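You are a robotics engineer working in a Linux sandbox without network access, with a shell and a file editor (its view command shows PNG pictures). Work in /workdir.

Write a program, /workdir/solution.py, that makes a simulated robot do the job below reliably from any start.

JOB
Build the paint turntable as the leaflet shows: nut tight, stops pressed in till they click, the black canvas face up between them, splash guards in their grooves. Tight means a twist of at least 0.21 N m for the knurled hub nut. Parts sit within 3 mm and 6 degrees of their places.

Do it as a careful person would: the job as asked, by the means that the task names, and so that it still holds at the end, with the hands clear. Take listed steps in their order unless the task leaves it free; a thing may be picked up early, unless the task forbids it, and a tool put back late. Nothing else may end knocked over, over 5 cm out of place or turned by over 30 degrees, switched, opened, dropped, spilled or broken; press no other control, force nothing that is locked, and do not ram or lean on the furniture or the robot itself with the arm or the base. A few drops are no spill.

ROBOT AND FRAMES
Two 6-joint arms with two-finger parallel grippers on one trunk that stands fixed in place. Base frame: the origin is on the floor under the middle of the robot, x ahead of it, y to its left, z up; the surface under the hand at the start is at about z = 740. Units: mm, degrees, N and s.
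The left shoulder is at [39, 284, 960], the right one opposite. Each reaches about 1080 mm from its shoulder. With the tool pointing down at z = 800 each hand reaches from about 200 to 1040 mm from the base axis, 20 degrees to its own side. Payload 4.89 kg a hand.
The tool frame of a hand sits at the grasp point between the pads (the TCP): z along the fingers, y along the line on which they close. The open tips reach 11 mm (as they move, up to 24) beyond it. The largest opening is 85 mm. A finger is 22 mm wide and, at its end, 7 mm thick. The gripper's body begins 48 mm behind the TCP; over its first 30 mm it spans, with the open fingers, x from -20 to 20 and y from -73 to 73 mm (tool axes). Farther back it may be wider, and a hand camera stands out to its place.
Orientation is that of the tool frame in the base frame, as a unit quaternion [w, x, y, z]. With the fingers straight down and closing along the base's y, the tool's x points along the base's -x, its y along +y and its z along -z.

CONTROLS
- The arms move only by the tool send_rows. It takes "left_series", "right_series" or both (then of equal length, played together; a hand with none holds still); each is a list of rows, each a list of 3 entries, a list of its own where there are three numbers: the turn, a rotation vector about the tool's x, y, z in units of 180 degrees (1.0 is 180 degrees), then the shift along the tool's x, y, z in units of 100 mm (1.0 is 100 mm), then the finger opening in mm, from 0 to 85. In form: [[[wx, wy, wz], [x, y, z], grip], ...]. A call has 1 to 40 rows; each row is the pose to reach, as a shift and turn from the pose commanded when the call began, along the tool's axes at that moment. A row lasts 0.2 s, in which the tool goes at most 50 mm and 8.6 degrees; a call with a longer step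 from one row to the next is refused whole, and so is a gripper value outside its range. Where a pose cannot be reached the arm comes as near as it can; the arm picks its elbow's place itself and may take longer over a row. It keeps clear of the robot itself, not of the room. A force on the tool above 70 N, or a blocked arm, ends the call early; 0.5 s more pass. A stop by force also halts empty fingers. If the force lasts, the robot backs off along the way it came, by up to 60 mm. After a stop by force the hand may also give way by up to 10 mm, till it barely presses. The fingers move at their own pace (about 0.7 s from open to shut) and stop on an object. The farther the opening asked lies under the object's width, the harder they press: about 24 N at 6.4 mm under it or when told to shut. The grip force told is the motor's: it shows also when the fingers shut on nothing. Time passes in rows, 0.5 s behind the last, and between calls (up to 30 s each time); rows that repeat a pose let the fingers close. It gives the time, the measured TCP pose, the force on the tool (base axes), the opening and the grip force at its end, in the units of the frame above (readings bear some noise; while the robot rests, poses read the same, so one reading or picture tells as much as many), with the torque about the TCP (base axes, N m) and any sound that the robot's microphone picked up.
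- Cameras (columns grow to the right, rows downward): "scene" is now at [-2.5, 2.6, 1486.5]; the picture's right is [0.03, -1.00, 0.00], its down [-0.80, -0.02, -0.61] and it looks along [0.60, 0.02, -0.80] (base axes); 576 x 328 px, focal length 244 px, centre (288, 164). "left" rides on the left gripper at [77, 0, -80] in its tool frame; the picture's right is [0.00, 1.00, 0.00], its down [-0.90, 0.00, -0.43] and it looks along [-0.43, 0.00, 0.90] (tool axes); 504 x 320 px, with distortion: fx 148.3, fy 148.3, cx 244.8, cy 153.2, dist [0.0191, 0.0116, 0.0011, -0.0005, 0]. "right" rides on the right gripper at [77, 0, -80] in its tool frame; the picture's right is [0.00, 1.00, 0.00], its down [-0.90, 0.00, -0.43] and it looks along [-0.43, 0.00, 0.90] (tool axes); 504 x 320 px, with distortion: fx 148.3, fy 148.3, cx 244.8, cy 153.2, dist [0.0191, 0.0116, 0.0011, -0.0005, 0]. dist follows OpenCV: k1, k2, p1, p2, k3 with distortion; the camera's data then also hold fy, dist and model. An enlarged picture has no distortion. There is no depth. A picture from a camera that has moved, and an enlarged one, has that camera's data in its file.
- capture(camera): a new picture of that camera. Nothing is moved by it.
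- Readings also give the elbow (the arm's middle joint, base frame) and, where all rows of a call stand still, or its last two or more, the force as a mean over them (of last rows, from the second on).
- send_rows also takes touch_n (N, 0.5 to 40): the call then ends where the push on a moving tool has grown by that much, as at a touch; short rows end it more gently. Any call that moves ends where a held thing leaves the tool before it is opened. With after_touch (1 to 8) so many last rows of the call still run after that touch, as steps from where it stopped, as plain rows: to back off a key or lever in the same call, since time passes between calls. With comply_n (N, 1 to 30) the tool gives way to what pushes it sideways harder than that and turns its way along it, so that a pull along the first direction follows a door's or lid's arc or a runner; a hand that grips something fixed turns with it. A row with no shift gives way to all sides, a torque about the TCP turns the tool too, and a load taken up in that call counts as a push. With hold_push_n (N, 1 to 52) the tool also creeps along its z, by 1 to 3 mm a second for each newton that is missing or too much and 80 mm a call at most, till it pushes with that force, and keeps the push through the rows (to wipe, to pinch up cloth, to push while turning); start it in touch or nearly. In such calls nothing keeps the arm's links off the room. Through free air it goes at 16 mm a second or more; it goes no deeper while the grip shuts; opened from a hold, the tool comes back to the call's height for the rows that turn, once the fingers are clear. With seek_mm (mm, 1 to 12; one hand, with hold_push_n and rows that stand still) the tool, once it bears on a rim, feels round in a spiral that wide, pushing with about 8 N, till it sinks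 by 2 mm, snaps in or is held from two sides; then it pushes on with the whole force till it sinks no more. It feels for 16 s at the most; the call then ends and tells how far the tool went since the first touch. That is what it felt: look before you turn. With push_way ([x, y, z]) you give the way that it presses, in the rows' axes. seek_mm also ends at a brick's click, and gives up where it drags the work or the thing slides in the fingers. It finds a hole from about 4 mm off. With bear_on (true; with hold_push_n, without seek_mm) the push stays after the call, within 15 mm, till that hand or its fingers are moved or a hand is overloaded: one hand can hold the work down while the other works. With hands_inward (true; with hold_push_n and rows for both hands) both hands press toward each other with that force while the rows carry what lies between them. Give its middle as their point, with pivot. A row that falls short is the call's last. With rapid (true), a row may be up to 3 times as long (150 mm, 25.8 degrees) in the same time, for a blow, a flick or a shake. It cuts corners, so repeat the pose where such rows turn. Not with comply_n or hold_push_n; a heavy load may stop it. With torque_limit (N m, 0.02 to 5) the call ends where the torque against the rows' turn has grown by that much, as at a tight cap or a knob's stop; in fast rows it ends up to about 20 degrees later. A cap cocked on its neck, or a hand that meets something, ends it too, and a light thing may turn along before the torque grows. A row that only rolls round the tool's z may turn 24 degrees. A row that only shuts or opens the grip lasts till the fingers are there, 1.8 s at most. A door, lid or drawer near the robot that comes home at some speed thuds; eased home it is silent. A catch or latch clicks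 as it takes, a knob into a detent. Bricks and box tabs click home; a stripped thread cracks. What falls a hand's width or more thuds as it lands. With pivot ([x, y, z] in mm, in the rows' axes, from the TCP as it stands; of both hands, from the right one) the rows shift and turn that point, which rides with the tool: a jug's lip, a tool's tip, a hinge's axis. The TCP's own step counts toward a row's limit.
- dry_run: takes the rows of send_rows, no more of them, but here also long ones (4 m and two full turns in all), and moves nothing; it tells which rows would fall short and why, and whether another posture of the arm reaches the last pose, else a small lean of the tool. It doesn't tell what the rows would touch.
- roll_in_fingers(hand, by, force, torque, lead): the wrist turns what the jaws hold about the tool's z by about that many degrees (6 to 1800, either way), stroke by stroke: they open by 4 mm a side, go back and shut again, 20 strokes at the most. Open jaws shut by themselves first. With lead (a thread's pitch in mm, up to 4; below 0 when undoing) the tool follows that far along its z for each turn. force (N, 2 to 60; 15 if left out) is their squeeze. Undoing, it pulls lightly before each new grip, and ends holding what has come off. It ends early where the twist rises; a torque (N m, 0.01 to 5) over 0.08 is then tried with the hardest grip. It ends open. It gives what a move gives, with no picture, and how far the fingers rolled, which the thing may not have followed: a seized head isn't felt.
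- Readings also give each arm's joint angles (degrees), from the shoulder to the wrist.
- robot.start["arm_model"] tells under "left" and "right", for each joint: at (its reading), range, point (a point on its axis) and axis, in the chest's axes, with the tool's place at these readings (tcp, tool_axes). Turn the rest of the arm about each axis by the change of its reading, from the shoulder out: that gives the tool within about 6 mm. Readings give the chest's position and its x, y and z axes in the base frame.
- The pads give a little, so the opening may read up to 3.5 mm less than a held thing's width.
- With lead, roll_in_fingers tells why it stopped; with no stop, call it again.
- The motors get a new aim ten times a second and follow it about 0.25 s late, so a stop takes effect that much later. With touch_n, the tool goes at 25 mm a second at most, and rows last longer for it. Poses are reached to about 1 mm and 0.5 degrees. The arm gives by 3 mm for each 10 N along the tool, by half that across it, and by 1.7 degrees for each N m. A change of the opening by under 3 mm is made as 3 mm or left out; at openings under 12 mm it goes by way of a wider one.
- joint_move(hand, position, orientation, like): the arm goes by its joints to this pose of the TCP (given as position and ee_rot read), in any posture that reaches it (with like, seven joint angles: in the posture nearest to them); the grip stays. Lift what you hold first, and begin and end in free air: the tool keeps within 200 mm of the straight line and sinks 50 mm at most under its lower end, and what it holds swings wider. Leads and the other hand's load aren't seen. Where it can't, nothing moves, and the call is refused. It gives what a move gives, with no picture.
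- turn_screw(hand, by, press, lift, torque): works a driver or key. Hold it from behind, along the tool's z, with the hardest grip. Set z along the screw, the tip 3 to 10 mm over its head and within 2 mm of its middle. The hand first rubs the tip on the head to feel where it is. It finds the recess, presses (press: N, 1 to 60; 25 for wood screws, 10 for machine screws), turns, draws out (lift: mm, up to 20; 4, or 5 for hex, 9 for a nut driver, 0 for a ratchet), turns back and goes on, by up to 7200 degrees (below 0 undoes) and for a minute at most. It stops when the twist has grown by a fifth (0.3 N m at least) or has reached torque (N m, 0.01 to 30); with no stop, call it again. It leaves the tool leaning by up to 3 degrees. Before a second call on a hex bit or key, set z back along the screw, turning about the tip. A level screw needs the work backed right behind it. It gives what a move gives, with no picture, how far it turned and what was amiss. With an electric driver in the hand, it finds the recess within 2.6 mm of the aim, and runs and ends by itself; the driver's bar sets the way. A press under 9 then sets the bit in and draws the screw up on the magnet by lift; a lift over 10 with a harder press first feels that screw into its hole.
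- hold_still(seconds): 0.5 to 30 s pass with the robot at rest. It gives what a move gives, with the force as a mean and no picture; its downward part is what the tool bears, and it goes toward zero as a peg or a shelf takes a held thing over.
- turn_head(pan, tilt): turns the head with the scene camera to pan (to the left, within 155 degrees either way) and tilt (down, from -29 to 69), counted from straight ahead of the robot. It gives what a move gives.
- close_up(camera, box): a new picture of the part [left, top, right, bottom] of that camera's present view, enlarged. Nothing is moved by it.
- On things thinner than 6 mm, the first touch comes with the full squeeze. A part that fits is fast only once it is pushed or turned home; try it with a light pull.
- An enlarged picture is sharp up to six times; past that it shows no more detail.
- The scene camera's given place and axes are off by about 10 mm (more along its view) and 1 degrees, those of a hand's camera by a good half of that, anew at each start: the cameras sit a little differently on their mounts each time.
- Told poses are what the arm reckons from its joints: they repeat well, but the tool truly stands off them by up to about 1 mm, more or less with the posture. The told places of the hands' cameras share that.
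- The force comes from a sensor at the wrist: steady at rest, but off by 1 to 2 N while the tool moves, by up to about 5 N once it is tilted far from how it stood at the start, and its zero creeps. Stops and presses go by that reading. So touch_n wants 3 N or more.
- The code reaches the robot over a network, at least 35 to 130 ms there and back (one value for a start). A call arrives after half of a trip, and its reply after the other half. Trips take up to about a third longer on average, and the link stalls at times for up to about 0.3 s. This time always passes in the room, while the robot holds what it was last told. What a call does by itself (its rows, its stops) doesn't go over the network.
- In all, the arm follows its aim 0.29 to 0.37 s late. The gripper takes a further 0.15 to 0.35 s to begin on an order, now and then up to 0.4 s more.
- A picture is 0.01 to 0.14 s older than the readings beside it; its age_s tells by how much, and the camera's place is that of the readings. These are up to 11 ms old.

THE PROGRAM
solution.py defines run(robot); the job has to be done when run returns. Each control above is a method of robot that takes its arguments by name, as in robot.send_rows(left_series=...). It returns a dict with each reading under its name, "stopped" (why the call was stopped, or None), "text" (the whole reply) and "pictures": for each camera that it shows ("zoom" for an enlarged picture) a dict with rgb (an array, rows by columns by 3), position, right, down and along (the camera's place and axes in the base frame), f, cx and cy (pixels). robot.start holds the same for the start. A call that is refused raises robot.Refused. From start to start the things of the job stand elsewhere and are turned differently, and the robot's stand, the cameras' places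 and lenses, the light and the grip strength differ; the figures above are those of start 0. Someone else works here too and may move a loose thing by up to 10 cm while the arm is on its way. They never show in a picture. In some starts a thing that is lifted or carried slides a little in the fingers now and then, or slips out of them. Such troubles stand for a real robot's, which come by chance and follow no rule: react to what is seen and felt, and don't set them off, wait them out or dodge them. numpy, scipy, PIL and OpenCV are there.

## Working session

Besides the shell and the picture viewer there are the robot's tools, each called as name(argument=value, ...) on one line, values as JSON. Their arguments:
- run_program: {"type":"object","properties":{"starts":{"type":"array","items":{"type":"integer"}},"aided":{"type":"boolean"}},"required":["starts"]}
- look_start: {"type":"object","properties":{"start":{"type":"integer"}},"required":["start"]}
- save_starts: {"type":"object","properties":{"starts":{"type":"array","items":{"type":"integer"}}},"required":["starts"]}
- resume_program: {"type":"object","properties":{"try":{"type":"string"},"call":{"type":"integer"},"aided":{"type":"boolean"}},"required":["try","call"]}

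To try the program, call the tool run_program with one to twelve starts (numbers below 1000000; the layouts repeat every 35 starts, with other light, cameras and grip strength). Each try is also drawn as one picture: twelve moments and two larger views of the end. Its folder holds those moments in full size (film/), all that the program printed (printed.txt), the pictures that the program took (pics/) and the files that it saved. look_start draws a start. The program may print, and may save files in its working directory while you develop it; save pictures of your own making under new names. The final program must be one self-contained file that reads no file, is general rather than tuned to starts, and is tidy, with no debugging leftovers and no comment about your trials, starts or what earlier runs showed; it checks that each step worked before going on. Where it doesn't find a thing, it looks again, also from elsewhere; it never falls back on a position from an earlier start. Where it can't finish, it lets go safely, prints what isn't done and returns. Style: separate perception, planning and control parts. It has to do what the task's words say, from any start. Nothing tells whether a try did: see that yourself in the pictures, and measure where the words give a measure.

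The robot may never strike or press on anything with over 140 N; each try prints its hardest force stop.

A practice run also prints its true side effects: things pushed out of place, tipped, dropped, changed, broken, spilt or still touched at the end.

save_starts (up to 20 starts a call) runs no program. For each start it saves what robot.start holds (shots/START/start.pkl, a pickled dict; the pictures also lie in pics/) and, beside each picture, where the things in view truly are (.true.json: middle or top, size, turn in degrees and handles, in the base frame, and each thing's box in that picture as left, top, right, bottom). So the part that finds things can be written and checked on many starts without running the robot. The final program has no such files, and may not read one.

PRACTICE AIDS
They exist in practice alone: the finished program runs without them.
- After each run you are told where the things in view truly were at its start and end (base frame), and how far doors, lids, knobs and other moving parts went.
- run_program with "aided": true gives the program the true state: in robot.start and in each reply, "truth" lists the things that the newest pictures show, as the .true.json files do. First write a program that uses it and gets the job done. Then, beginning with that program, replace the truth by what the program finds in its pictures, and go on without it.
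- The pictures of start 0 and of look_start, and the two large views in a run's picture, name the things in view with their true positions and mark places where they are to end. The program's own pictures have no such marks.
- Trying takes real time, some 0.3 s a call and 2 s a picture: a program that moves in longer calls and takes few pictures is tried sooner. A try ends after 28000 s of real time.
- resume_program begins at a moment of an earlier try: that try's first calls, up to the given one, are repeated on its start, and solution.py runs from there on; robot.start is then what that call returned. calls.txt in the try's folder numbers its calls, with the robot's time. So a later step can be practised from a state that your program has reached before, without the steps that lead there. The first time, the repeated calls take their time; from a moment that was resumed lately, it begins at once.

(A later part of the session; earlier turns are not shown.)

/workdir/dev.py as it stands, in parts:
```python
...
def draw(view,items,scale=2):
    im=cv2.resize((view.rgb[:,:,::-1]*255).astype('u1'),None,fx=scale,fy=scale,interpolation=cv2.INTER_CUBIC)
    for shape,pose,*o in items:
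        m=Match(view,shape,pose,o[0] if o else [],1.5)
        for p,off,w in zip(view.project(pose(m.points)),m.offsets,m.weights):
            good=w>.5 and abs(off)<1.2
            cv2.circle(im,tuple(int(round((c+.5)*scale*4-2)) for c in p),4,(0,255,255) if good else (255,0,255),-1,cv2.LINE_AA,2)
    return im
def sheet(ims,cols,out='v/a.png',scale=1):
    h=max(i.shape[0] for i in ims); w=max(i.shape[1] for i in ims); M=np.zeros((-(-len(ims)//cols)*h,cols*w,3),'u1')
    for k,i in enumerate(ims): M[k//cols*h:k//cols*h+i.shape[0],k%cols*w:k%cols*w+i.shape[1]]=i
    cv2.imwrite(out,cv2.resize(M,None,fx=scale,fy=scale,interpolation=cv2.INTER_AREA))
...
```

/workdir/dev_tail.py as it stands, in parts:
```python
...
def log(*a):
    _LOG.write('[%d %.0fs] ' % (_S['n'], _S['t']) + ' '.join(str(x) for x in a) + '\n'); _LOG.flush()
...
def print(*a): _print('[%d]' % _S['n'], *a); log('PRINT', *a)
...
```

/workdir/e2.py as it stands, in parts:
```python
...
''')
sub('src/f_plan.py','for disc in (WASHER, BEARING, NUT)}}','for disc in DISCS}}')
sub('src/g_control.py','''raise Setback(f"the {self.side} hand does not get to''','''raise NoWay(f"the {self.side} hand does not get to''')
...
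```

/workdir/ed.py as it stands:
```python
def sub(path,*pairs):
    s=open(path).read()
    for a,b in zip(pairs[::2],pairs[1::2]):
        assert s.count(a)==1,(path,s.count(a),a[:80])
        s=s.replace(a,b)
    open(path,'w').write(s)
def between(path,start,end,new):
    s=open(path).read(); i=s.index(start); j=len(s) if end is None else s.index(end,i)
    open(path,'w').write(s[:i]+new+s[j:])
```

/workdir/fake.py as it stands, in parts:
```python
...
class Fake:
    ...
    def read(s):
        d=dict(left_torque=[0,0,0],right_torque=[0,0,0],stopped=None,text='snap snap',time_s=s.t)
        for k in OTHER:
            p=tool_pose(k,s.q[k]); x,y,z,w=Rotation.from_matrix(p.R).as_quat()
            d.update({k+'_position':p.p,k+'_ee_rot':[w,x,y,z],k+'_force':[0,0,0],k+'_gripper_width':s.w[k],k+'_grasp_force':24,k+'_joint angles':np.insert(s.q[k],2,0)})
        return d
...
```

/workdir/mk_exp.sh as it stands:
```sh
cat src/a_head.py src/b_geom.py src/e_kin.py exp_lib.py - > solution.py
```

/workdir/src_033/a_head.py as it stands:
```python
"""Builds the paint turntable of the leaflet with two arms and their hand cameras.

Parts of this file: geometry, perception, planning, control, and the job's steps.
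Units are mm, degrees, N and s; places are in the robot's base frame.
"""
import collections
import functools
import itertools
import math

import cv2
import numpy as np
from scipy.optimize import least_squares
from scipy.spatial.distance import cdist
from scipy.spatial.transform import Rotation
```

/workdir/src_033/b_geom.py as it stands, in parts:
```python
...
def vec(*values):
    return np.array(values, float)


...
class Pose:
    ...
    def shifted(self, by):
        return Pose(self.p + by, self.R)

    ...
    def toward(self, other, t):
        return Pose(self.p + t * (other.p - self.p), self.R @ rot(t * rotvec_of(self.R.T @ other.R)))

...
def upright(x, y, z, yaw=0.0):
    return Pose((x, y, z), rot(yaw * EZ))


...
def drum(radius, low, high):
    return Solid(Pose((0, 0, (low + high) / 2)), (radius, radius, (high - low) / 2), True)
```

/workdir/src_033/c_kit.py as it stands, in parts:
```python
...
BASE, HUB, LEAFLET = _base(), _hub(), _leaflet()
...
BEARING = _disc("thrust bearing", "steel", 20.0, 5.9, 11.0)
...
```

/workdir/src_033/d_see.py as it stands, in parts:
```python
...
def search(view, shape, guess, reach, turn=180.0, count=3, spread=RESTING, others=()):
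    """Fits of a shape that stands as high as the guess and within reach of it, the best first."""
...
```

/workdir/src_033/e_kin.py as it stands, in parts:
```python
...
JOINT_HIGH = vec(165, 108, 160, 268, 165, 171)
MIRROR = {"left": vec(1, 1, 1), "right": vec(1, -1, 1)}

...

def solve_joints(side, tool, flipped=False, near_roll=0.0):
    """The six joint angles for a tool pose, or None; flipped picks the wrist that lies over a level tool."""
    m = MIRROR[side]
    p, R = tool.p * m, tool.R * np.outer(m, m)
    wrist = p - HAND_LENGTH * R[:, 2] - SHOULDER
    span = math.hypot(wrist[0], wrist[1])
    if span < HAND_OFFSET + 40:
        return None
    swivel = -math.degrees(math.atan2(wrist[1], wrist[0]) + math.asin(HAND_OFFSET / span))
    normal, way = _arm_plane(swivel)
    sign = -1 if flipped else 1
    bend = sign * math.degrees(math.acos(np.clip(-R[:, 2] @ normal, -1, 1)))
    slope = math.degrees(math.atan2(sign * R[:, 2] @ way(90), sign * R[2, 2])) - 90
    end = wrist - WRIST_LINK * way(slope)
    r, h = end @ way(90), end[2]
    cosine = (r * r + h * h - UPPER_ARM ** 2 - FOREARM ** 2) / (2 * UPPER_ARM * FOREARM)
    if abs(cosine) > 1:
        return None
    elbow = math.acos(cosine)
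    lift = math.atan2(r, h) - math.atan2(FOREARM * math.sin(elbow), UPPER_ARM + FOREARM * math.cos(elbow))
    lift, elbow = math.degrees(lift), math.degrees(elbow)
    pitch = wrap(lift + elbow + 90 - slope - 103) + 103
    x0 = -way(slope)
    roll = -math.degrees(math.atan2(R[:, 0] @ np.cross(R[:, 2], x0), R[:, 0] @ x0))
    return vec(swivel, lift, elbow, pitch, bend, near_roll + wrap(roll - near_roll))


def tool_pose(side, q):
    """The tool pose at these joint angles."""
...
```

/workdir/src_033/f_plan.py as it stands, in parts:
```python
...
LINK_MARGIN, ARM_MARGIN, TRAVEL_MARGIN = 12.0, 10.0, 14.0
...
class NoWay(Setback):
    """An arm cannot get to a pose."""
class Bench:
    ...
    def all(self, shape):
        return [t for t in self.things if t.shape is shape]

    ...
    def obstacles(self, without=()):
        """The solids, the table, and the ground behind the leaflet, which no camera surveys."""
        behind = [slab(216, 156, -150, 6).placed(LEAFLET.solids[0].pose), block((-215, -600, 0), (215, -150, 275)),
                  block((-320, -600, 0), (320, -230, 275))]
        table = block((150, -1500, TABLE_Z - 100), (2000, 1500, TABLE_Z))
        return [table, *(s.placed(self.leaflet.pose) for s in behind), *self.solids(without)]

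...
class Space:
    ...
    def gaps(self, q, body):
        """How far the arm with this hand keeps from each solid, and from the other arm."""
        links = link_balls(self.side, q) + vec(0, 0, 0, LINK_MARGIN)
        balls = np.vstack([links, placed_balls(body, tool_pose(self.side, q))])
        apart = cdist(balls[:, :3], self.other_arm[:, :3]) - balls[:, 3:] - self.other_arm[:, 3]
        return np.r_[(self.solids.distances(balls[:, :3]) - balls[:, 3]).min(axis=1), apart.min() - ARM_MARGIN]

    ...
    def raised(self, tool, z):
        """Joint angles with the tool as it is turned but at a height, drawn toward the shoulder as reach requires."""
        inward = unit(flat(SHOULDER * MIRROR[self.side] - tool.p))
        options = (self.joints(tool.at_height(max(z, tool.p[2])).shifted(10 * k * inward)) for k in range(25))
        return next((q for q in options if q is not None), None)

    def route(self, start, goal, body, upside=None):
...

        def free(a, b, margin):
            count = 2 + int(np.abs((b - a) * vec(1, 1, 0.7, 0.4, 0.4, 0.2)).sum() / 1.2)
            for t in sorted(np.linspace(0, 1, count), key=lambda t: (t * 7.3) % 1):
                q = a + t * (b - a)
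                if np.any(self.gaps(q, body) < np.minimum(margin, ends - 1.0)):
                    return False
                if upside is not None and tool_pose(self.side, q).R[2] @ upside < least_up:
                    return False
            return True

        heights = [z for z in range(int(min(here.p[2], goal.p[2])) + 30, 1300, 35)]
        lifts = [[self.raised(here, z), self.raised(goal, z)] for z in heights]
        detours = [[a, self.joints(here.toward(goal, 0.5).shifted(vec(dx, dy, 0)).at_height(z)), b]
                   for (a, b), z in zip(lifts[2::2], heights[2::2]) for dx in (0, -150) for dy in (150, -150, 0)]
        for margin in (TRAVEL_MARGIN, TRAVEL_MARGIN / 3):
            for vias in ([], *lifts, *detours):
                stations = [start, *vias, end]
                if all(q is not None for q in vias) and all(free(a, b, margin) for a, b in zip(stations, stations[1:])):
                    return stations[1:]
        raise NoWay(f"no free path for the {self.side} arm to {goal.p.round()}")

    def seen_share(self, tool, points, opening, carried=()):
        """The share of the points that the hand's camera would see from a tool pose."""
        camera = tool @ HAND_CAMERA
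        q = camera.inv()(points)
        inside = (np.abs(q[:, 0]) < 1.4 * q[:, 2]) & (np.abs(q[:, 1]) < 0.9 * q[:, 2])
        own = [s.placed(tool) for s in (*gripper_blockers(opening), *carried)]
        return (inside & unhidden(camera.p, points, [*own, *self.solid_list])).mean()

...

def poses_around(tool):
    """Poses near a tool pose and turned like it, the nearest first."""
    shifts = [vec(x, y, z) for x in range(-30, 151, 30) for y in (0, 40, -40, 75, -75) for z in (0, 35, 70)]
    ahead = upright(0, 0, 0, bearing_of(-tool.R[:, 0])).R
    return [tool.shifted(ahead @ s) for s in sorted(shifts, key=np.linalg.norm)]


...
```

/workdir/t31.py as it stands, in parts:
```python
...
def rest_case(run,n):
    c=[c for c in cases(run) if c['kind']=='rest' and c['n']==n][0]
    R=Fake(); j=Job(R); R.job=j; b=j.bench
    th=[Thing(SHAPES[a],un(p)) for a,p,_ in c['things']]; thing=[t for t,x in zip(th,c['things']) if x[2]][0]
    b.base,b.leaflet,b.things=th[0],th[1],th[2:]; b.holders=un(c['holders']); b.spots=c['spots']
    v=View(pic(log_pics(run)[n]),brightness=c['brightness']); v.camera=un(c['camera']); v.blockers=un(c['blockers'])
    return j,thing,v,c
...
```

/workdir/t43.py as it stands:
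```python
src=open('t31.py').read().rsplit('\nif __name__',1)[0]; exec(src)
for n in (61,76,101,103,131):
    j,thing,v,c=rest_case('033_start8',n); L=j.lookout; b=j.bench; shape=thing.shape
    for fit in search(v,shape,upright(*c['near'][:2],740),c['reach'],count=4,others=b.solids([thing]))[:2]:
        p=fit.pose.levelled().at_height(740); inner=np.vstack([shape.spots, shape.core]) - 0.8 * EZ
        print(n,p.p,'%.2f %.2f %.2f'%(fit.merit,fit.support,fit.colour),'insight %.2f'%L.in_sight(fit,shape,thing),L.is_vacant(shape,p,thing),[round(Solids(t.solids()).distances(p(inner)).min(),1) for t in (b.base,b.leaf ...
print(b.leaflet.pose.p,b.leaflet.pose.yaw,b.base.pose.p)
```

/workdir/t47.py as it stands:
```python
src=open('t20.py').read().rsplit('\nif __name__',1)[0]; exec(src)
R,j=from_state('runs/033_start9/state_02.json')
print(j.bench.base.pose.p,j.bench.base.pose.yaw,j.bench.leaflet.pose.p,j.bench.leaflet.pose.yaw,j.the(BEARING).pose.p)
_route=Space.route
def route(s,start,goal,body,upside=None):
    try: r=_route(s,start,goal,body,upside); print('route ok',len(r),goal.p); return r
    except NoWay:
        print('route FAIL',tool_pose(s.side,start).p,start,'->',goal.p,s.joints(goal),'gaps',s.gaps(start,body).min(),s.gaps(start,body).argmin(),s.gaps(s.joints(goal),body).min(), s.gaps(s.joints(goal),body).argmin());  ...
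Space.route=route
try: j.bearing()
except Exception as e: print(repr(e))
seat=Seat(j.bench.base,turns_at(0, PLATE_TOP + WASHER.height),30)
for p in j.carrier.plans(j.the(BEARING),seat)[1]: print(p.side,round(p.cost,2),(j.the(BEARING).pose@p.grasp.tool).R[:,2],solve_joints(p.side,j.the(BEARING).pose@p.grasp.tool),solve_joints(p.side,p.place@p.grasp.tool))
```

```bash
cd /workdir && grep -h -B3 "heard: snap'\|heard: pop\|thud" runs/0{2[6-9],3[0-3]}_start*/log.txt | cut -c1-220; grep -h -B1 -A3 "not where it was seen" runs/023_start{1,10,8}/log.txt | cut -c1-200 | head -30; python3 t43.py
```

```text
[63 154s]    send_rows [('l', [393.0, 134.3, 779.5], [-0.3, 1.2, -0.1], 39.5)]   
[64 156s] seize l stop True width 26.0 force 24.7 tool [393.  134.4 779.5] [-0.   -0.01 -1.  ]
[67 162s] load l stop merit 0.97 sup 0.97 col 0.88 shown 0.87 n 91 (2 fits) hold change [-0.77  0.17 -0.  ] [-0.29 -0.39 -0.  ]  | err [ 0.6 -0.7  0.1] yaw 0.0 truetilt 0
[68 164s]    send_rows [('l', [533.5, 62.7, 882.3], [-0.4, 0.5, 0.3], 15.1)] stopped in row 7 (left hand): the held thing left the tool; the commanded pose is now the measured one ['heard: thud'] 
--
[256 683s] sight r stop merit 0.99 sup 0.99 col 1.00 shown 0.77 n 86 (2 fits) moved [0.41 2.36] -0.0 | err [1.1 1.2 0. ] yaw 0.0 truetilt 0
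[257 685s]    send_rows [('l', [627.4, 15.8, 860.3], [-0.5, -0.3, 0.6], 0.0), ('r', [798.4, 7.2, 861.7], [-0.2, -0.1, -0.3], 0.0)]   
[258 688s]    send_rows [('l', [627.1, 16.0, 856.2], [-2.3, -0.2, 9.9], 0.0), ('r', [798.9, 7.0, 856.0], [1.0, -0.4, 6.5], 0.0)]   
[259 690s]    send_rows [('l', [627.2, 15.7, 855.3], [-3.5, -0.2, 17.9], 0.0), ('r', [799.5, 7.3, 854.7], [1.3, 0.4, 14.5], 0.0)]  ['heard: snap'] 
[260 691s]    send_rows [('l', [627.2, 15.5, 855.1], [-3.5, 0.2, 23.1], 0.0), ('r', [800.3, 7.3, 854.2], [0.4, -0.3, 19.1], 0.0)]  ['heard: snap'] 
--
[200 464s] sight l hub nut merit 0.87 sup 0.87 col 1.00 shown 1.00 n 126 (1 fits) moved [ 0.1  -0.55] 0.0 | err [-0.2 -0.   0. ] yaw 0.0 truetilt 0
[202 468s]    send_rows [('l', [285.2, -65.8, 766.2], [-0.5, -0.6, 0.7], 44.6)]   
[203 470s] seize l hub nut True width 31.7 force 21.0 tool [285.2 -65.8 766.1] [ 0. -0. -1.]
[205 475s]    send_rows [('l', [353.5, -97.5, 887.1], [-0.3, -0.7, -0.3], 42.1)]  ['heard: thud'] 
--
[404 1122s]    at rest [ 0.4  0.3 -0.4] [-0.02, 0.19, 0.05] before ([0.3, 0.7, -0.4], [-0.09, 0.19, 0.06]) tool [534.1 -44.  917.9]
[404 1122s] dip True
[405 1124s]    send_rows [('l', [533.2, -44.8, 897.1], [-0.4, -2.2, -0.8], 4.9)] stopped in row 8 (left hand): the force on the tool changed by as much as was asked; the commanded pose now li  
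[406 1125s]    send_rows [('l', [533.6, -44.6, 896.0], [-0.9, -2.2, 0.1], 4.9)] stopped in row 4 (left hand): the force on the tool changed by as much as was asked; the commanded pose now li ['heard: pop'] 
--
[422 1148s] sight r stop merit 0.71 sup 0.71 col 1.00 shown 0.84 n 92 (1 fits) moved [-5.   0.6] -0.0 | err [ 0.9  1.4 -7. ] yaw 0.0 truetilt 0
[423 1150s]    send_rows [('l', [619.5, -107.9, 862.2], [-0.4, 0.1, -0.1], 0.0), ('r', [787.7, -110.8, 860.3], [-0.5, 0.4, 1.3], 0.0)]   
[424 1153s]    send_rows [('l', [620.0, -108.9, 858.0], [-2.6, -0.1, 12.8], 0.0), ('r', [788.7, -110.5, 858.3], [1.0, 0.2, 14.2], 0.0)]   
[425 1154s]    send_rows [('l', [620.0, -109.8, 857.4], [-4.7, 0.1, 19.3], 0.0), ('r', [789.8, -110.0, 857.7], [1.8, 0.2, 20.2], 0.0)]  ['heard: snap'] 
[169 301s] sight r washer merit 0.13 sup 0.20 col 0.34 shown 1.00 n 123 (2 fits) NONE | err [24.9  3.1 14. ] yaw 0.0 truetilt 12
[169 301s] PRINT looking for the washer: it is not where it was seen
[171 303s] found again washer [867.14 -54.33 740.  ]  | err [ 2.1 -0.3 -4. ] yaw 0.0 truetilt 12
[171 303s] PRINT Stopped: no hand can get at the washer. Not done: lay the first washer on the base; put on the thrust bearing; put on the hub; lay in the orange arm; lay the green arm across it; lay 
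[173 317s] END cpu 66 pics 47
--
[166 283s] sight r washer merit 0.35 sup 0.35 col 0.75 shown 1.00 n 123 (2 fits) NONE | err [3.9 8.9 1. ] yaw 0.0 truetilt 42
[166 283s] PRINT looking for the washer: it is not where it was seen
[173 305s] found again washer [888.84 -56.92 758.  ]  | err [-0.2  3.1  1. ] yaw 0.0 truetilt 42
[174 314s] plan washer right cost 2.3 wide 47 drop 6.0
[175 314s] sight r washer merit 0.29 sup 0.35 col 0.53 shown 1.00 n 122 (2 fits) NONE | err [-0.2  3.1  1. ] yaw 0.0 truetilt 42
[175 314s] PRINT looking for the washer: it is not where it was seen
[182 340s] found again washer [889.09 -57.08 758.  ]  | err [0.1 2.9 1. ] yaw 0.0 truetilt 42
[183 348s] plan washer right cost 2.3 wide 47 drop 6.0
[184 348s] sight r washer merit 0.39 sup 0.39 col 0.73 shown 1.00 n 122 (2 fits) NONE | err [0.1 2.9 1. ] yaw 0.0 truetilt 42
[184 348s] PRINT looking for the washer: it is not where it was seen
[191 373s] found again washer [889.19 -56.98 758.  ]  | err [0.2 3.  1. ] yaw 0.0 truetilt 42
[192 383s] plan washer right cost 2.3 wide 47 drop 6.0
[193 383s] sight r washer merit 0.36 sup 0.37 col 0.68 shown 1.00 n 123 (2 fits) NONE | err [0.2 3.  1. ] yaw 0.0 truetilt 42
[193 383s] PRINT looking for the washer: it is not where it was seen
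[197 394s] found again washer [887.4  -62.28 758.  ]  | err [-1.6 -2.3  1. ] yaw 0.0 truetilt 42
[199 409s] plan washer right cost 2.3 wide 47 drop 6.0
[200 409s] sight r washer merit 0.38 sup 0.38 col 0.98 shown 1.00 n 123 (2 fits) NONE | err [-1.6 -2.3  1. ] yaw 0.0 truetilt 42
[200 409s] PRINT looking for the washer: it is not where it was seen
[207 436s] found again washer [889.65 -57.75 758.  ]  | err [0.7 2.2 1. ] yaw 0.0 truetilt 42
[207 436s] PRINT Stopped: the washer cannot be mounted. Not done: lay the first washer on the base; put on the thrust bearing; put on the hub; lay in the orange arm; lay the green arm across it; lay o
[208 446s] END cpu 116 pics 61
--
[105 206s] sight l thrust bearing merit 0.48 sup 0.48 col 1.00 shown 1.00 n 142 (2 fits) NONE | err [ 0.4 -1.1  0.5] yaw 0.0 truetilt 0
[105 206s] PRINT looking for the thrust bearing: it is not where it was seen
61 [ 506.03 -173.78  740.  ] 0.80 0.80 1.00 insight 0.75 False [np.float64(16.7), np.float64(-1.3)]
61 [503.86 -54.24 740.  ] 0.49 0.49 0.99 insight 1.00 True [np.float64(1.1), np.float64(107.7)]
76 [ 506.03 -173.51  740.  ] 0.97 0.97 1.00 insight 0.75 False [np.float64(16.5), np.float64(-1.4)]
76 [504.02 -54.06 740.  ] 0.51 0.51 0.99 insight 1.00 True [np.float64(1.0), np.float64(107.9)]
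101 [ 505.84 -173.94  740.  ] 0.88 0.88 1.00 insight 0.75 False [np.float64(16.9), np.float64(-1.4)]
101 [ 484.05 -186.54  740.  ] 0.25 0.25 0.80 insight 0.46 True [np.float64(40.3), np.float64(1.0)]
103 [ 505.78 -173.56  740.  ] 0.95 0.95 0.99 insight 0.75 False [np.float64(16.6), np.float64(-1.3)]
103 [ 530.64 -173.19  740.  ] 0.23 0.23 0.99 insight 0.83 False [np.float64(12.4), np.float64(-1.3)]
131 [ 505.93 -173.69  740.  ] 0.93 0.93 0.99 insight 0.75 False [np.float64(16.7), np.float64(-1.2)]
131 [ 498.86 -149.36  740.  ] 0.22 0.22 0.76 insight 0.88 True [np.float64(7.8), np.float64(14.2)]
[ 707.41 -189.3   740.  ] -3.161568775613015 [655.11 -10.53 740.  ]
```

```bash
cd /workdir && ls runs/033_start8/film; python3 - <<'E'
exec(open('t31.py').read().rsplit('\nif __name__',1)[0])
ims=[]
for n in (61,103):
    j,thing,v,c=rest_case('033_start8',n); ims.append(draw(v,[(LEAFLET,j.bench.leaflet.pose),(BEARING,upright(506,-173,740))],1))
sheet(ims,2)
print([t for t in c['truth'] if 'bearing' in t['name'] or 'leaf' in t['name']])
E
```

```text
00_0s.png
01_33s.png
02_82s.png
03_136s.png
04_237s.png
05_367s.png
06_576s.png
07_807s.png
08_1059s.png
09_1304s.png
10_1559s.png
11_1761s.png
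[{'name': 'thrust bearing', 'centre': [506.0, -173.0, 745.0], 'size': [40.0, 40.0, 11.0], 'yaw': 166.0, 'tilt': 180, 'foot_top_z': [740.0, 751.0]}]
```

View /workdir/v/a.png

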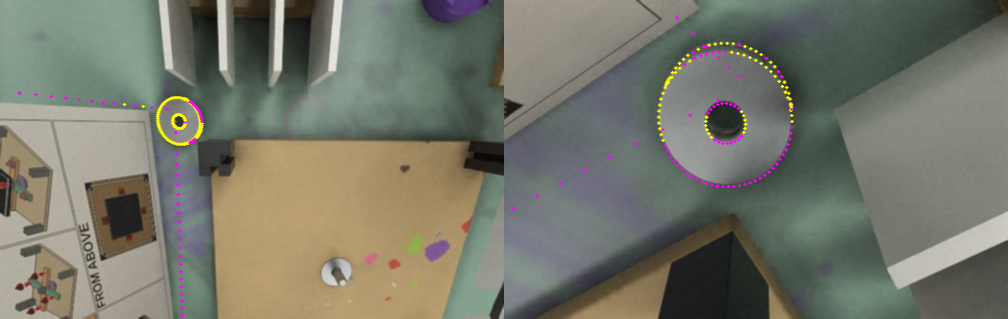

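View /workdir/runs/033_start8/film/04_237s.png

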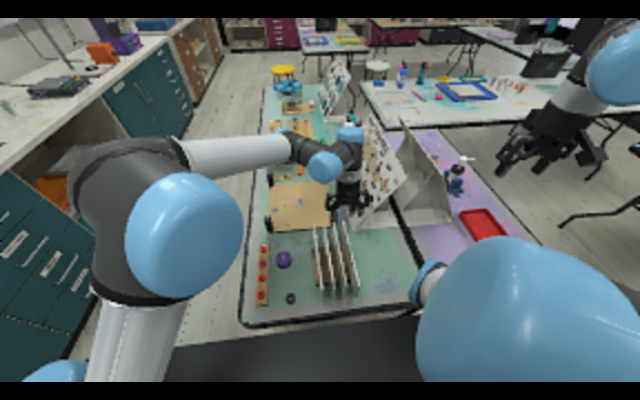

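```bash
cd /workdir && cat > e3.py <<'E'
from ed import *
sub('src/a_head.py','from scipy.spatial.distance import cdist\n','from scipy.sparse.csgraph import dijkstra\nfrom scipy.spatial.distance import cdist\n')
sub('src/e_kin.py','''def solve_joints(side, tool, flipped=False, near_roll=0.0):
    """The six joint angles for a tool pose, or None; flipped picks the wrist that lies over a level tool."""''','''def solve_joints(side, tool, near_roll=0.0):
    """The six joint angles for a tool pose, or None."""''',
'''    sign = -1 if flipped else 1
    bend = sign * math.degrees(math.acos(np.clip(-R[:, 2] @ normal, -1, 1)))
    slope = math.degrees(math.atan2(sign * R[:, 2] @ way(90), sign * R[2, 2])) - 90
''','''    bend = math.degrees(math.acos(np.clip(-R[:, 2] @ normal, -1, 1)))
    slope = math.degrees(math.atan2(R[:, 2] @ way(90), R[2, 2])) - 90
''',
'''MIRROR = {''','''SWING = vec(1, 1, 0.7, 0.4, 0.4, 0.2)  # how far each joint moves the hand, against the first
TRUNK = drum(150, 0, 1500)
MIRROR = {''')
between('src/f_plan.py','''        def free(a, b, margin):''','''    def seen_share''','''        def free(a, b, margin):
            count = 1 + math.ceil(np.abs((b - a) * SWING).sum() / 1.2)
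            for t in sorted(np.linspace(0, 1, count), key=lambda t: (t * 7.3) % 1):
                q = a + t * (b - a)
                if np.any(self.gaps(q, body) < np.minimum(margin, ends - 1.0)):
                    return False
                if upside is not None and tool_pose(self.side, q).R[2] @ upside < least_up:
                    return False
            return True

        heights = range(int(min(here.p[2], goal.p[2])) + 30, 1300, 35)
        lifts = [[self.raised(here, z), self.raised(goal, z)] for z in heights]
        for margin in (TRAVEL_MARGIN, TRAVEL_MARGIN / 3):
            for vias in ([], *lifts):
                stations = [start, *vias, end]
                if all(q is not None for q in vias) and all(free(a, b, margin) for a, b in zip(stations, stations[1:])):
                    return stations[1:]
            vias = [*itertools.chain(*lifts), *map(self.joints, poses_between(here, goal))]
            stations = shortest_way([start, end, *(q for q in vias if q is not None and free(q, q, margin))],
                                    functools.partial(free, margin=margin))
            if stations:
                return stations
        raise NoWay(f"no free path for the {self.side} arm to {goal.p.round()}")

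''')
sub('src/f_plan.py','''def poses_around(tool):''','''def shortest_way(stations, is_free):
    """The joint angles to pass from the first of some stations to the second by free moves; None if there are none."""
    lengths, cleared = cdist(np.array(stations) * SWING, np.array(stations) * SWING) ** 1.4 + 25, set()
    for _ in range(400):
        following, way = dijkstra(lengths, indices=1, return_predecessors=True)[1], [0]
        if following[0] < 0:
            break
        while way[-1] != 1:
            way.append(following[way[-1]])
        for a, b in sorted(set(zip(way, way[1:])) - cleared):
            if not is_free(stations[a], stations[b]):
                lengths[a, b] = lengths[b, a] = 0
                break
            cleared.add((a, b))
        else:
            return [stations[k] for k in way[1:]]
    return None


def poses_between(start, goal):
    """Poses scattered round and over the straight way between two."""
    chance = np.random.default_rng(0)
    shifts = chance.uniform((-220, -220, 0), (220, 220, 380), (70, 3)) * chance.uniform(0.15, 1, (70, 1))
    return [start.toward(goal, t).shifted(shift) for t, shift in zip(np.linspace(-0.3, 1.3, 70).clip(0, 1), shifts)]


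def poses_around(tool):''',
'''        """The solids, the table, and the ground behind the leaflet, which no camera surveys."""''','''        """The solids, the table, the trunk, and the ground behind the leaflet, which no camera surveys."""''',
'''return [table, *(s.placed''','''return [table, TRUNK, *(s.placed''')
E
python3 e3.py && python3 t47.py | head -8; cat t7.py | head -40
```

```text
[ 704.92 -109.43  740.  ] -0.014438195051359234 [ 701.32 -296.63  740.  ] -1.1137134951020133 [ 437.58 -354.52  740.  ]
route ok 7 [ 340.  580. 1100.]
route ok 3 [ 432.4  -357.52  812.18]
route ok 4 [ 699.14 -110.98  871.18]
route ok 1 [ 699.14 -110.98  820.18]
left 1.57 [ 0.  0. -1.] [ 30.14  58.73  54.47 113.2   90.     0.13] [ 30.14  58.73  54.47 113.2   90.     0.13]
left 1.57 [ 0.  0. -1.] [ 30.14  58.73  54.47 113.2   90.   -14.87] [ 30.14  58.73  54.47 113.2   90.     0.13]
left 1.58 [ 0.  0. -1.] [ 30.14  58.73  54.47 113.2   90.    15.13] [ 30.14  58.73  54.47 113.2   90.     0.13]
exec(open('dev.py').read()); exec(''.join(open('src/'+f).read() for f in sorted(os.listdir('src')) if f[0] in 'ghij'))
LEAF={0:(707,-256,0),1:(710,-256,0),5:(655,-250,1.8),8:(754,-245,-4),9:(702,-250,-1.5),12:(698,-250,.4),15:(735,-250,-2.7),17:(748,-248,0),10:(707,-250,0),3:(676,-247,.8)}
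def bench_of(s):
    b=Bench(); t=T(s,'primed')[0]['centre']; ox,oy=t[0]-1025,t[1]-20
    def th(shape,x,y,z,yaw=0): b.things.append(Thing(shape,upright(x,y,z,yaw))); return b.things[-1]
    t=T(s,'turntable base')[0]; b.base=Thing(BASE,upright(*t['centre'][:2],740,wrap(t['yaw'],90)))
    x,y,a=LEAF.get(s,(707,-252,0)); b.leaflet=Thing(LEAFLET,upright(x+ox,y+oy,740,a))
    for y in (71,-1): th(WASHER,891+ox,y+oy,758)
    for x in (496,442,388,334): th(STOP,x+ox,85+oy,754)
    for y in (-103,-138,-173,-208): th(GUARD,410+ox,y+oy,746)
    th(CANVAS,1025+ox,20+oy,780)
    for sh,n in ((BEARING,'bearing'),(HUB,'turntable hub'),(NUT,'nut'),(ORANGE_BAR,'orange'),(GREEN_BAR,'green')):
        t=T(s,n)[0]; th(sh,*t['centre'][:2],740,t['yaw'])
    b.add_holders(); return b
def space(b,side,without=()):
    o='left' if side=='right' else 'right'
    return Space(side,b.obstacles(without),arm_balls(o,solve_joints(o,PARKED[o]),85))
class Car:
  def __init__(s,b): s.b=b
  def plans(s,thing,seat): return grasp_plans([space(s.b,x,[thing]) for x in ('left','right')],thing,seat)
  def mount(s,thing,seat):
    b=s.b; P=s.plans(thing,seat)
    if not P: print('  !!',thing.shape.name,'NO PLAN',end=''); thing.pose=seat.places()[0]; thing.parent=seat.parent; return
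    c,side,g,place=P[0]; sp=space(b,side,[thing]); tool=thing.pose@g.tool; out=way_out(sp,thing,g); body=hand_balls(g.width,thing.shape,g.lifted.inv())
    above=place.raised(seat.entry+12)@g.lifted
    try:
        r0=space(b,sp.side).route(solve_joints(sp.side,PARKED[sp.side]),tool.shifted(thing.pose.R@g.back),hand_balls(g.wide))
        r1=sp.route(sp.joints(out[-1]),above,body,g.lifted.R[2]); n='%d/%d'%(len(r0),len(r1))
    except Setback as e: n='!!'+str(e)
    lean=math.degrees(math.acos(min(1,-tool.R[2,2])))
    if side=='right' or c>4 or n[0]=='!' or out[0].gap(out[1])[0] or lean>1: print(' | %s %s c%.1f l%d %s%s'%(thing.shape.name[:3],sp.side[0],c,lean,n,' slide' if out[0].gap(out[1])[0] else ''),end='')
    if thing.shape is CANVAS: print(' yaw %d->%d cross %d j5 %d %d'%(bearing_of(tool.R[:,2]),bearing_of(above.R[:,2]),wrap(place.yaw,90),sp.joints(tool)[4],sp.joints(above)[4]),end='')
    thing.pose=place; thing.parent=seat.parent
if __name__=='__main__':
  for s in [int(a) for a in sys.argv[1:]] or [0,1,2,3,5,6,7,8,9,10,11,12,13,14,15,16,17,18,19]:
    b=bench_of(s); print(s,end=''); t0=time.time(); j=Job.__new__(Job); j.bench=b; j.carrier=Car(b)
    for f in (j.first_washer,j.bearing,j.hub,j.orange_arm,j.green_arm,j.second_washer,j.nut): f()
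    for bar,x in itertools.product(j.bars(),(82,-82)): j.carrier.mount(j.loose(STOP),Seat(bar,turns_at(x,17),7))
    for bar in j.bars():
        pair=[x for x in b.all(STOP) if x.parent is bar]
```

```bash
cd /workdir && python3 - <<'E'
import glob,re,collections
D=collections.defaultdict(list)
for f in sorted(glob.glob('runs/02[6-9]_*/log.txt')+glob.glob('runs/03*_*/log.txt')):
    L=open(f).read().splitlines()
    for i,l in enumerate(L):
        if 'lower True' in l:
            for m in L[i+1:i+3]:
                r=re.search(r'sight \w (.*?) merit ([\d.]+) sup ([\d.]+) col ([\d.]+) shown ([\d.]+)',m)
                if r: D[r[1]].append((float(r[3]),float(r[2]),'N' if 'NONE' in m else '')); break
for k,v in D.items(): print(k,len(v),sorted(v)[:7])
E
grep -h "sight . canvas" runs/0{2[6-9],3[0-3]}_*/log.txt | cut -c1-190 | sort -t' ' -k9,9n | head -12
```

```text
washer 37 [(0.76, 0.76, ''), (0.9, 0.9, ''), (0.92, 0.92, ''), (0.92, 0.92, ''), (0.92, 0.92, ''), (0.93, 0.93, ''), (0.93, 0.93, '')]
thrust bearing 13 [(0.82, 0.82, ''), (0.84, 0.84, ''), (0.85, 0.85, ''), (0.85, 0.85, ''), (0.88, 0.88, ''), (0.89, 0.89, ''), (0.89, 0.89, '')]
hub 15 [(0.85, 0.85, ''), (0.85, 0.85, ''), (0.85, 0.85, ''), (0.85, 0.85, ''), (0.86, 0.86, ''), (0.86, 0.86, ''), (0.87, 0.87, '')]
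orange cross arm 15 [(0.81, 0.81, ''), (0.82, 0.82, ''), (0.84, 0.84, ''), (0.85, 0.85, ''), (0.85, 0.85, ''), (0.86, 0.86, ''), (0.86, 0.86, '')]
green cross arm 16 [(0.37, 0.37, 'N'), (0.49, 0.49, ''), (0.61, 0.61, ''), (0.65, 0.65, ''), (0.65, 0.65, ''), (0.73, 0.73, ''), (0.77, 0.77, '')]
hub nut 12 [(0.91, 0.91, ''), (0.91, 0.91, ''), (0.92, 0.92, ''), (0.92, 0.92, ''), (0.92, 0.92, ''), (0.93, 0.93, ''), (0.94, 0.94, '')]
stop 50 [(0.45, 0.45, 'N'), (0.49, 0.49, ''), (0.72, 0.72, ''), (0.75, 0.75, ''), (0.94, 0.94, ''), (0.94, 0.94, ''), (0.94, 0.94, '')]
canvas 11 [(0.8, 0.8, ''), (0.82, 0.82, ''), (0.82, 0.82, ''), (0.86, 0.86, ''), (0.96, 0.96, ''), (0.96, 0.96, ''), (0.98, 0.98, '')]
splash guard 49 [(0.72, 0.72, ''), (0.73, 0.73, ''), (0.74, 0.74, ''), (0.75, 0.73, ''), (0.78, 0.78, ''), (0.8, 0.8, ''), (0.8, 0.8, '')]
[308 842s] sight l canvas merit 0.41 sup 0.41 col 1.00 shown 1.00 n 192 (4 fits) NONE | err [-2.9  1.5  0. ] yaw 0.4 truetilt 0
[306 839s] sight l canvas merit 0.45 sup 0.45 col 1.00 shown 1.00 n 158 (4 fits) NONE | err [-2.9  1.5  0. ] yaw 0.4 truetilt 0
[310 844s] sight l canvas merit 0.45 sup 0.45 col 1.00 shown 1.00 n 158 (4 fits) NONE | err [-2.9  1.5  0. ] yaw 0.4 truetilt 0
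[335 960s] sight r canvas merit 0.45 sup 0.45 col 1.00 shown 0.95 n 114 (4 fits) NONE | err [ -0.3   0.9 -10. ] yaw 0.4 truetilt 10
[333 958s] sight r canvas merit 0.48 sup 0.48 col 1.00 shown 0.95 n 114 (4 fits) NONE | err [ -0.3   0.9 -10. ] yaw 0.4 truetilt 10
[337 965s] sight r canvas merit 0.58 sup 0.58 col 1.00 shown 0.95 n 114 (4 fits) moved [0.04 1.31] 1.1 | err [ -0.2   2.2 -10. ] yaw 1.4 truetilt 10
[290 772s] sight l canvas merit 0.80 sup 0.80 col 1.00 shown 1.00 n 158 (1 fits) moved [-1.53 -0.58] 0.1 | err [ 0.  -0.1  0. ] yaw -0.0 truetilt 0
[88 206s] sight l canvas merit 0.80 sup 0.80 col 1.00 shown 1.00 n 158 (1 fits) moved [ 0.61 -0.92] -0.0 | err [-0.1 -0.   0. ] yaw 0.1 truetilt 0
[272 725s] sight l canvas merit 0.81 sup 0.81 col 1.00 shown 1.00 n 158 (1 fits) moved [-0.95  0.25] -0.0 | err [-2.1 -0.2  0. ] yaw -0.1 truetilt 0
[282 742s] sight l canvas merit 0.81 sup 0.81 col 1.00 shown 1.00 n 158 (1 fits) moved [ 0.25 -0.24] 0.0 | err [-0.8 -1.4  0. ] yaw 0.0 truetilt 0
[287 799s] sight l canvas merit 0.81 sup 0.81 col 1.00 shown 1.00 n 158 (1 fits) moved [ 0.77 -0.53] -0.1 | err [-2.1  0.1  0. ] yaw 0.2 truetilt 0
[289 758s] sight l canvas merit 0.81 sup 0.81 col 1.00 shown 1.00 n 158 (1 fits) moved [-0.55  0.14] -0.7 | err [-1.2 -0.3  0. ] yaw -0.1 truetilt 0
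```

```bash
cd /workdir && grep -H -A1 "lower True" runs/0{2[6-9],3[0-3]}_*/log.txt | grep "sight . \(green\|stop\)" | awk '{for(i=1;i<=NF;i++) if($i=="sup" && $(i+1)<0.76) print}' | cut -c1-220; grep -H "sight . canvas merit 0.4[15]" runs/0*/log.txt | cut -c1-60
```

```text
runs/026_start0/log.txt-[123 274s] sight r green cross arm merit 0.61 sup 0.61 col 1.00 shown 0.86 n 183 (5 fits) moved [-0.04  2.71] 0.1 | err [ 1.7  3.  -4. ] yaw 0.0 truetilt 9
runs/026_start1/log.txt-[144 336s] sight r green cross arm merit 0.49 sup 0.49 col 1.00 shown 0.90 n 191 (5 fits) moved [-0.05  5.08] -0.9 | err [ 0.9  6.3 -4. ] yaw -0.9 truetilt 10
runs/028_start0/log.txt-[132 285s] sight r green cross arm merit 0.73 sup 0.73 col 0.99 shown 0.92 n 237 (1 fits) moved [-0.44  0.35] 0.1 | err [0.3 1.  0. ] yaw 0.4 truetilt 0
runs/028_start10/log.txt-[135 318s] sight r green cross arm merit 0.65 sup 0.65 col 1.00 shown 0.92 n 237 (5 fits) moved [-0.09 -0.05] 0.0 | err [0.2 1.9 0. ] yaw -0.3 truetilt 0
runs/033_start13/log.txt-[121 265s] sight r green cross arm merit 0.65 sup 0.65 col 1.00 shown 0.92 n 237 (5 fits) moved [-0.1   0.44] 0.4 | err [-0.9 -1.4  0. ] yaw -0.4 truetilt 0
runs/033_start8/log.txt-[284 1088s] sight l green cross arm merit 0.37 sup 0.37 col 0.98 shown 0.89 n 181 (5 fits) NONE | err [  0.1  -2.3 -21. ] yaw 0.1 truetilt 36
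runs/033_start8/log.txt-[400 1483s] sight l stop merit 0.75 sup 0.75 col 1.00 shown 0.80 n 90 (1 fits) moved [0.07 1.11] -0.0 | err [-3.1 -1.1  7. ] yaw 0.0 truetilt 4
runs/033_start9/log.txt-[319 945s] sight l stop merit 0.45 sup 0.45 col 0.89 shown 0.83 n 93 (2 fits) NONE | err [-15.4   0.7   2. ] yaw 0.0 truetilt 45
runs/033_start9/log.txt-[356 1026s] sight r stop merit 0.49 sup 0.49 col 0.90 shown 1.00 n 105 (2 fits) moved [-4.67 -0.8 ] 0.0 | err [-4.6 -1.2 -7. ] yaw 0.0 truetilt 0
runs/033_start9/log.txt-[389 1089s] sight l stop merit 0.72 sup 0.72 col 1.00 shown 0.82 n 92 (1 fits) moved [-0.25 -0.56] 0.0 | err [-0.1  2.4  7. ] yaw 0.0 truetilt 4
runs/026_start1/log.txt:[306 839s] sight l canvas merit 0.45
runs/026_start1/log.txt:[308 842s] sight l canvas merit 0.41
runs/026_start1/log.txt:[310 844s] sight l canvas merit 0.45
runs/033_start7/log.txt:[335 960s] sight r canvas merit 0.45
```

```bash
cd /workdir && awk '{n=substr($1,2)+0; if((n>=74 && n<=82)||(n>=92&&n<=98)||(n>=109&&n<=114)) print}' runs/033_start9/log.txt | cut -c1-200; grep -H -B3 "seize . washer" runs/03[0-3]_*/log.txt | grep -B3 "\[ *-\?0.[1-9][0-9]* *-\?0.*-0.9[0-8]\]\|\[.* -0.8[0-9]\]$" | grep -v 033_start9 | cut -c6-210 | tail -40
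```

```text
[78 224s]    send_rows [('l', [737.9, -110.7, 780.6], [-0.2, 0.5, 0.8], 42.5)] stopped in row 14 (left hand): the force on the tool changed by as much as was asked; the commanded pose now l  
[80 227s]    send_rows [('l', [737.3, -111.7, 784.1], [-0.4, 0.0, 1.1], 26.5)] stopped in row 1 (left hand): the held thing left the tool; the commanded pose is now the measured one  
[81 228s] seize l washer False width 26.5 force 0.0 tool [ 737.7 -111.7  783.8] [ 0.25  0.06 -0.97]
[95 265s]    send_rows [('l', [738.3, -113.3, 780.5], [-0.2, 0.0, 1.7], 42.5)] stopped in row 13 (left hand): the force on the tool changed by as much as was asked; the commanded pose now l  
[97 268s]    send_rows [('l', [737.9, -113.9, 784.0], [0.0, -0.1, 0.6], 26.1)] stopped in row 1 (left hand): the held thing left the tool; the commanded pose is now the measured one  
[98 270s] seize l washer False width 26.5 force 0.3 tool [ 738.3 -113.9  783.7] [ 0.25 -0.07 -0.97]
[112 307s]    send_rows [('l', [738.5, -113.8, 780.6], [-0.7, 0.8, 1.5], 42.9)] stopped in row 13 (left hand): the force on the tool changed by as much as was asked; the commanded pose now l  
[114 310s] seize l washer True width 32.8 force 27.6 tool [ 738.9 -114.2  781.7] [ 0.22 -0.13 -0.97]
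030_start37/log.txt-[123 337s]    send_rows [('l', [806.8, 61.3, 764.0], [-0.2, -0.7, 0.5], 47.1)] stopped in row 12 (left hand): the force on the tool changed by as much as was asked; the commanded pose n
030_start37/log.txt:[126 342s] seize l washer True width 32.9 force 19.5 tool [806.4  62.5 766.1] [-0.25 -0.   -0.97]

030_start37/log.txt-[136 380s] plan washer left cost 5.3 wide 47  
030_start37/log.txt-[137 380s] sight l washer merit 0.97 sup 0.97 col 0.84 shown 0.83 n 102 (1 fits) moved [-0.72 -0.29] 0.0 | err [-0.1  0.   0. ] yaw 0.0 truetilt 0
030_start37/log.txt-[138 384s]    send_rows [('l', [805.8, 72.0, 764.1], [-1.5, -0.6, 2.6], 47.7)]   
030_start37/log.txt:[139 386s] seize l washer False width 22.4 force 1.9 tool [806.9  72.1 768. ] [-0.25 -0.07 -0.97]

030_start37/log.txt-[150 424s] plan washer left cost 5.9 wide 47  
030_start37/log.txt-[151 424s] sight l washer merit 0.75 sup 0.75 col 1.00 shown 0.12 n 15 (1 fits) moved [-0.03 -0.03] 0.0 | err [0.3 0.6 0. ] yaw 0.0 truetilt 0
030_start37/log.txt-[152 428s]    send_rows [('l', [806.0, 71.8, 763.9], [-0.2, -0.3, 0.7], 47.1)] stopped in row 12 (left hand): the force on the tool changed by as much as was asked; the commanded pose n
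030_start37/log.txt:[153 429s] seize l washer False width 26.0 force 0.3 tool [806.7  71.9 767.7] [-0.25 -0.07 -0.97]

030_start37/log.txt-[163 463s] plan washer left cost 5.7 wide 47  
030_start37/log.txt-[164 463s] sight l washer merit 0.96 sup 0.96 col 0.92 shown 0.90 n 111 (1 fits) moved [-0.29 -0.2 ] 0.0 | err [-0.5  1.   0. ] yaw 0.0 truetilt 0
030_start37/log.txt-[165 466s]    send_rows [('l', [806.1, 71.5, 764.1], [0.3, 0.3, 1.0], 46.7)]   
030_start37/log.txt:[167 469s] seize l washer True width 32.5 force 18.9 tool [805.2  72.2 765.8] [-0.22 -0.13 -0.97]

030_start37/log.txt-[177 511s] plan washer left cost 5.4 wide 47  
030_start37/log.txt-[178 511s] sight l washer merit 0.95 sup 0.95 col 0.88 shown 0.93 n 115 (1 fits) moved [-0.72 -0.39] 0.0 | err [-0.8  0.4  0. ] yaw 0.0 truetilt 0
030_start37/log.txt-[179 514s]    send_rows [('l', [804.1, 76.2, 764.2], [0.3, 0.1, 1.0], 47.1)]   
030_start37/log.txt:[182 518s] seize l washer True width 32.9 force 18.7 tool [804.6  76.5 765.7] [-0.25 -0.07 -0.97]

030_start47/log.txt-[132 382s] plan washer right cost 3.9 wide 47  
030_start47/log.txt-[133 382s] sight r washer merit 0.96 sup 0.96 col 1.00 shown 1.00 n 123 (1 fits) moved [0.23 1.91] -0.0 | err [0.4 0.8 0. ] yaw 0.0 truetilt 0
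030_start47/log.txt-[135 387s]    send_rows [('r', [836.2, 71.7, 763.6], [-0.4, -0.6, 1.1], 47.2)]   
030_start47/log.txt:[136 390s] seize r washer False width 22.4 force 1.5 tool [836.5  72.2 768. ] [ 0.27  0.   -0.96]

030_start47/log.txt-[162 474s] plan washer right cost 4.0 wide 47  
030_start47/log.txt-[163 474s] sight r washer merit 0.92 sup 0.92 col 1.00 shown 1.00 n 124 (1 fits) moved [-0.25  1.73] 0.0 | err [0.4 0.9 0. ] yaw 0.0 truetilt 0
030_start47/log.txt-[164 478s]    send_rows [('r', [836.2, 72.6, 763.5], [-0.1, 0.2, 1.9], 47.2)] stopped in row 12 (right hand): the force on the tool changed by as much as was asked; the commanded pose n
030_start47/log.txt:[165 480s] seize r washer True width 32.8 force 17.6 tool [836.1  72.6 765.5] [ 0.25 -0.07 -0.97]

030_start47/log.txt-[191 547s] plan washer left cost 4.3 wide 47  
030_start47/log.txt-[192 547s] sight l washer merit 0.93 sup 0.93 col 0.82 shown 0.74 n 113 (1 fits) moved [-0.1   0.12] -0.0 | err [ 0.5 -0.2  0.7] yaw 0.0 truetilt 11
030_start47/log.txt-[193 550s]    send_rows [('l', [813.7, 218.4, 765.6], [2.1, 0.8, 0.5], 47.2)]   
030_start47/log.txt:[194 552s] seize l washer True width 33.6 force 20.7 tool [813.7 218.3 765.5] [-0.33  0.01 -0.94]
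```

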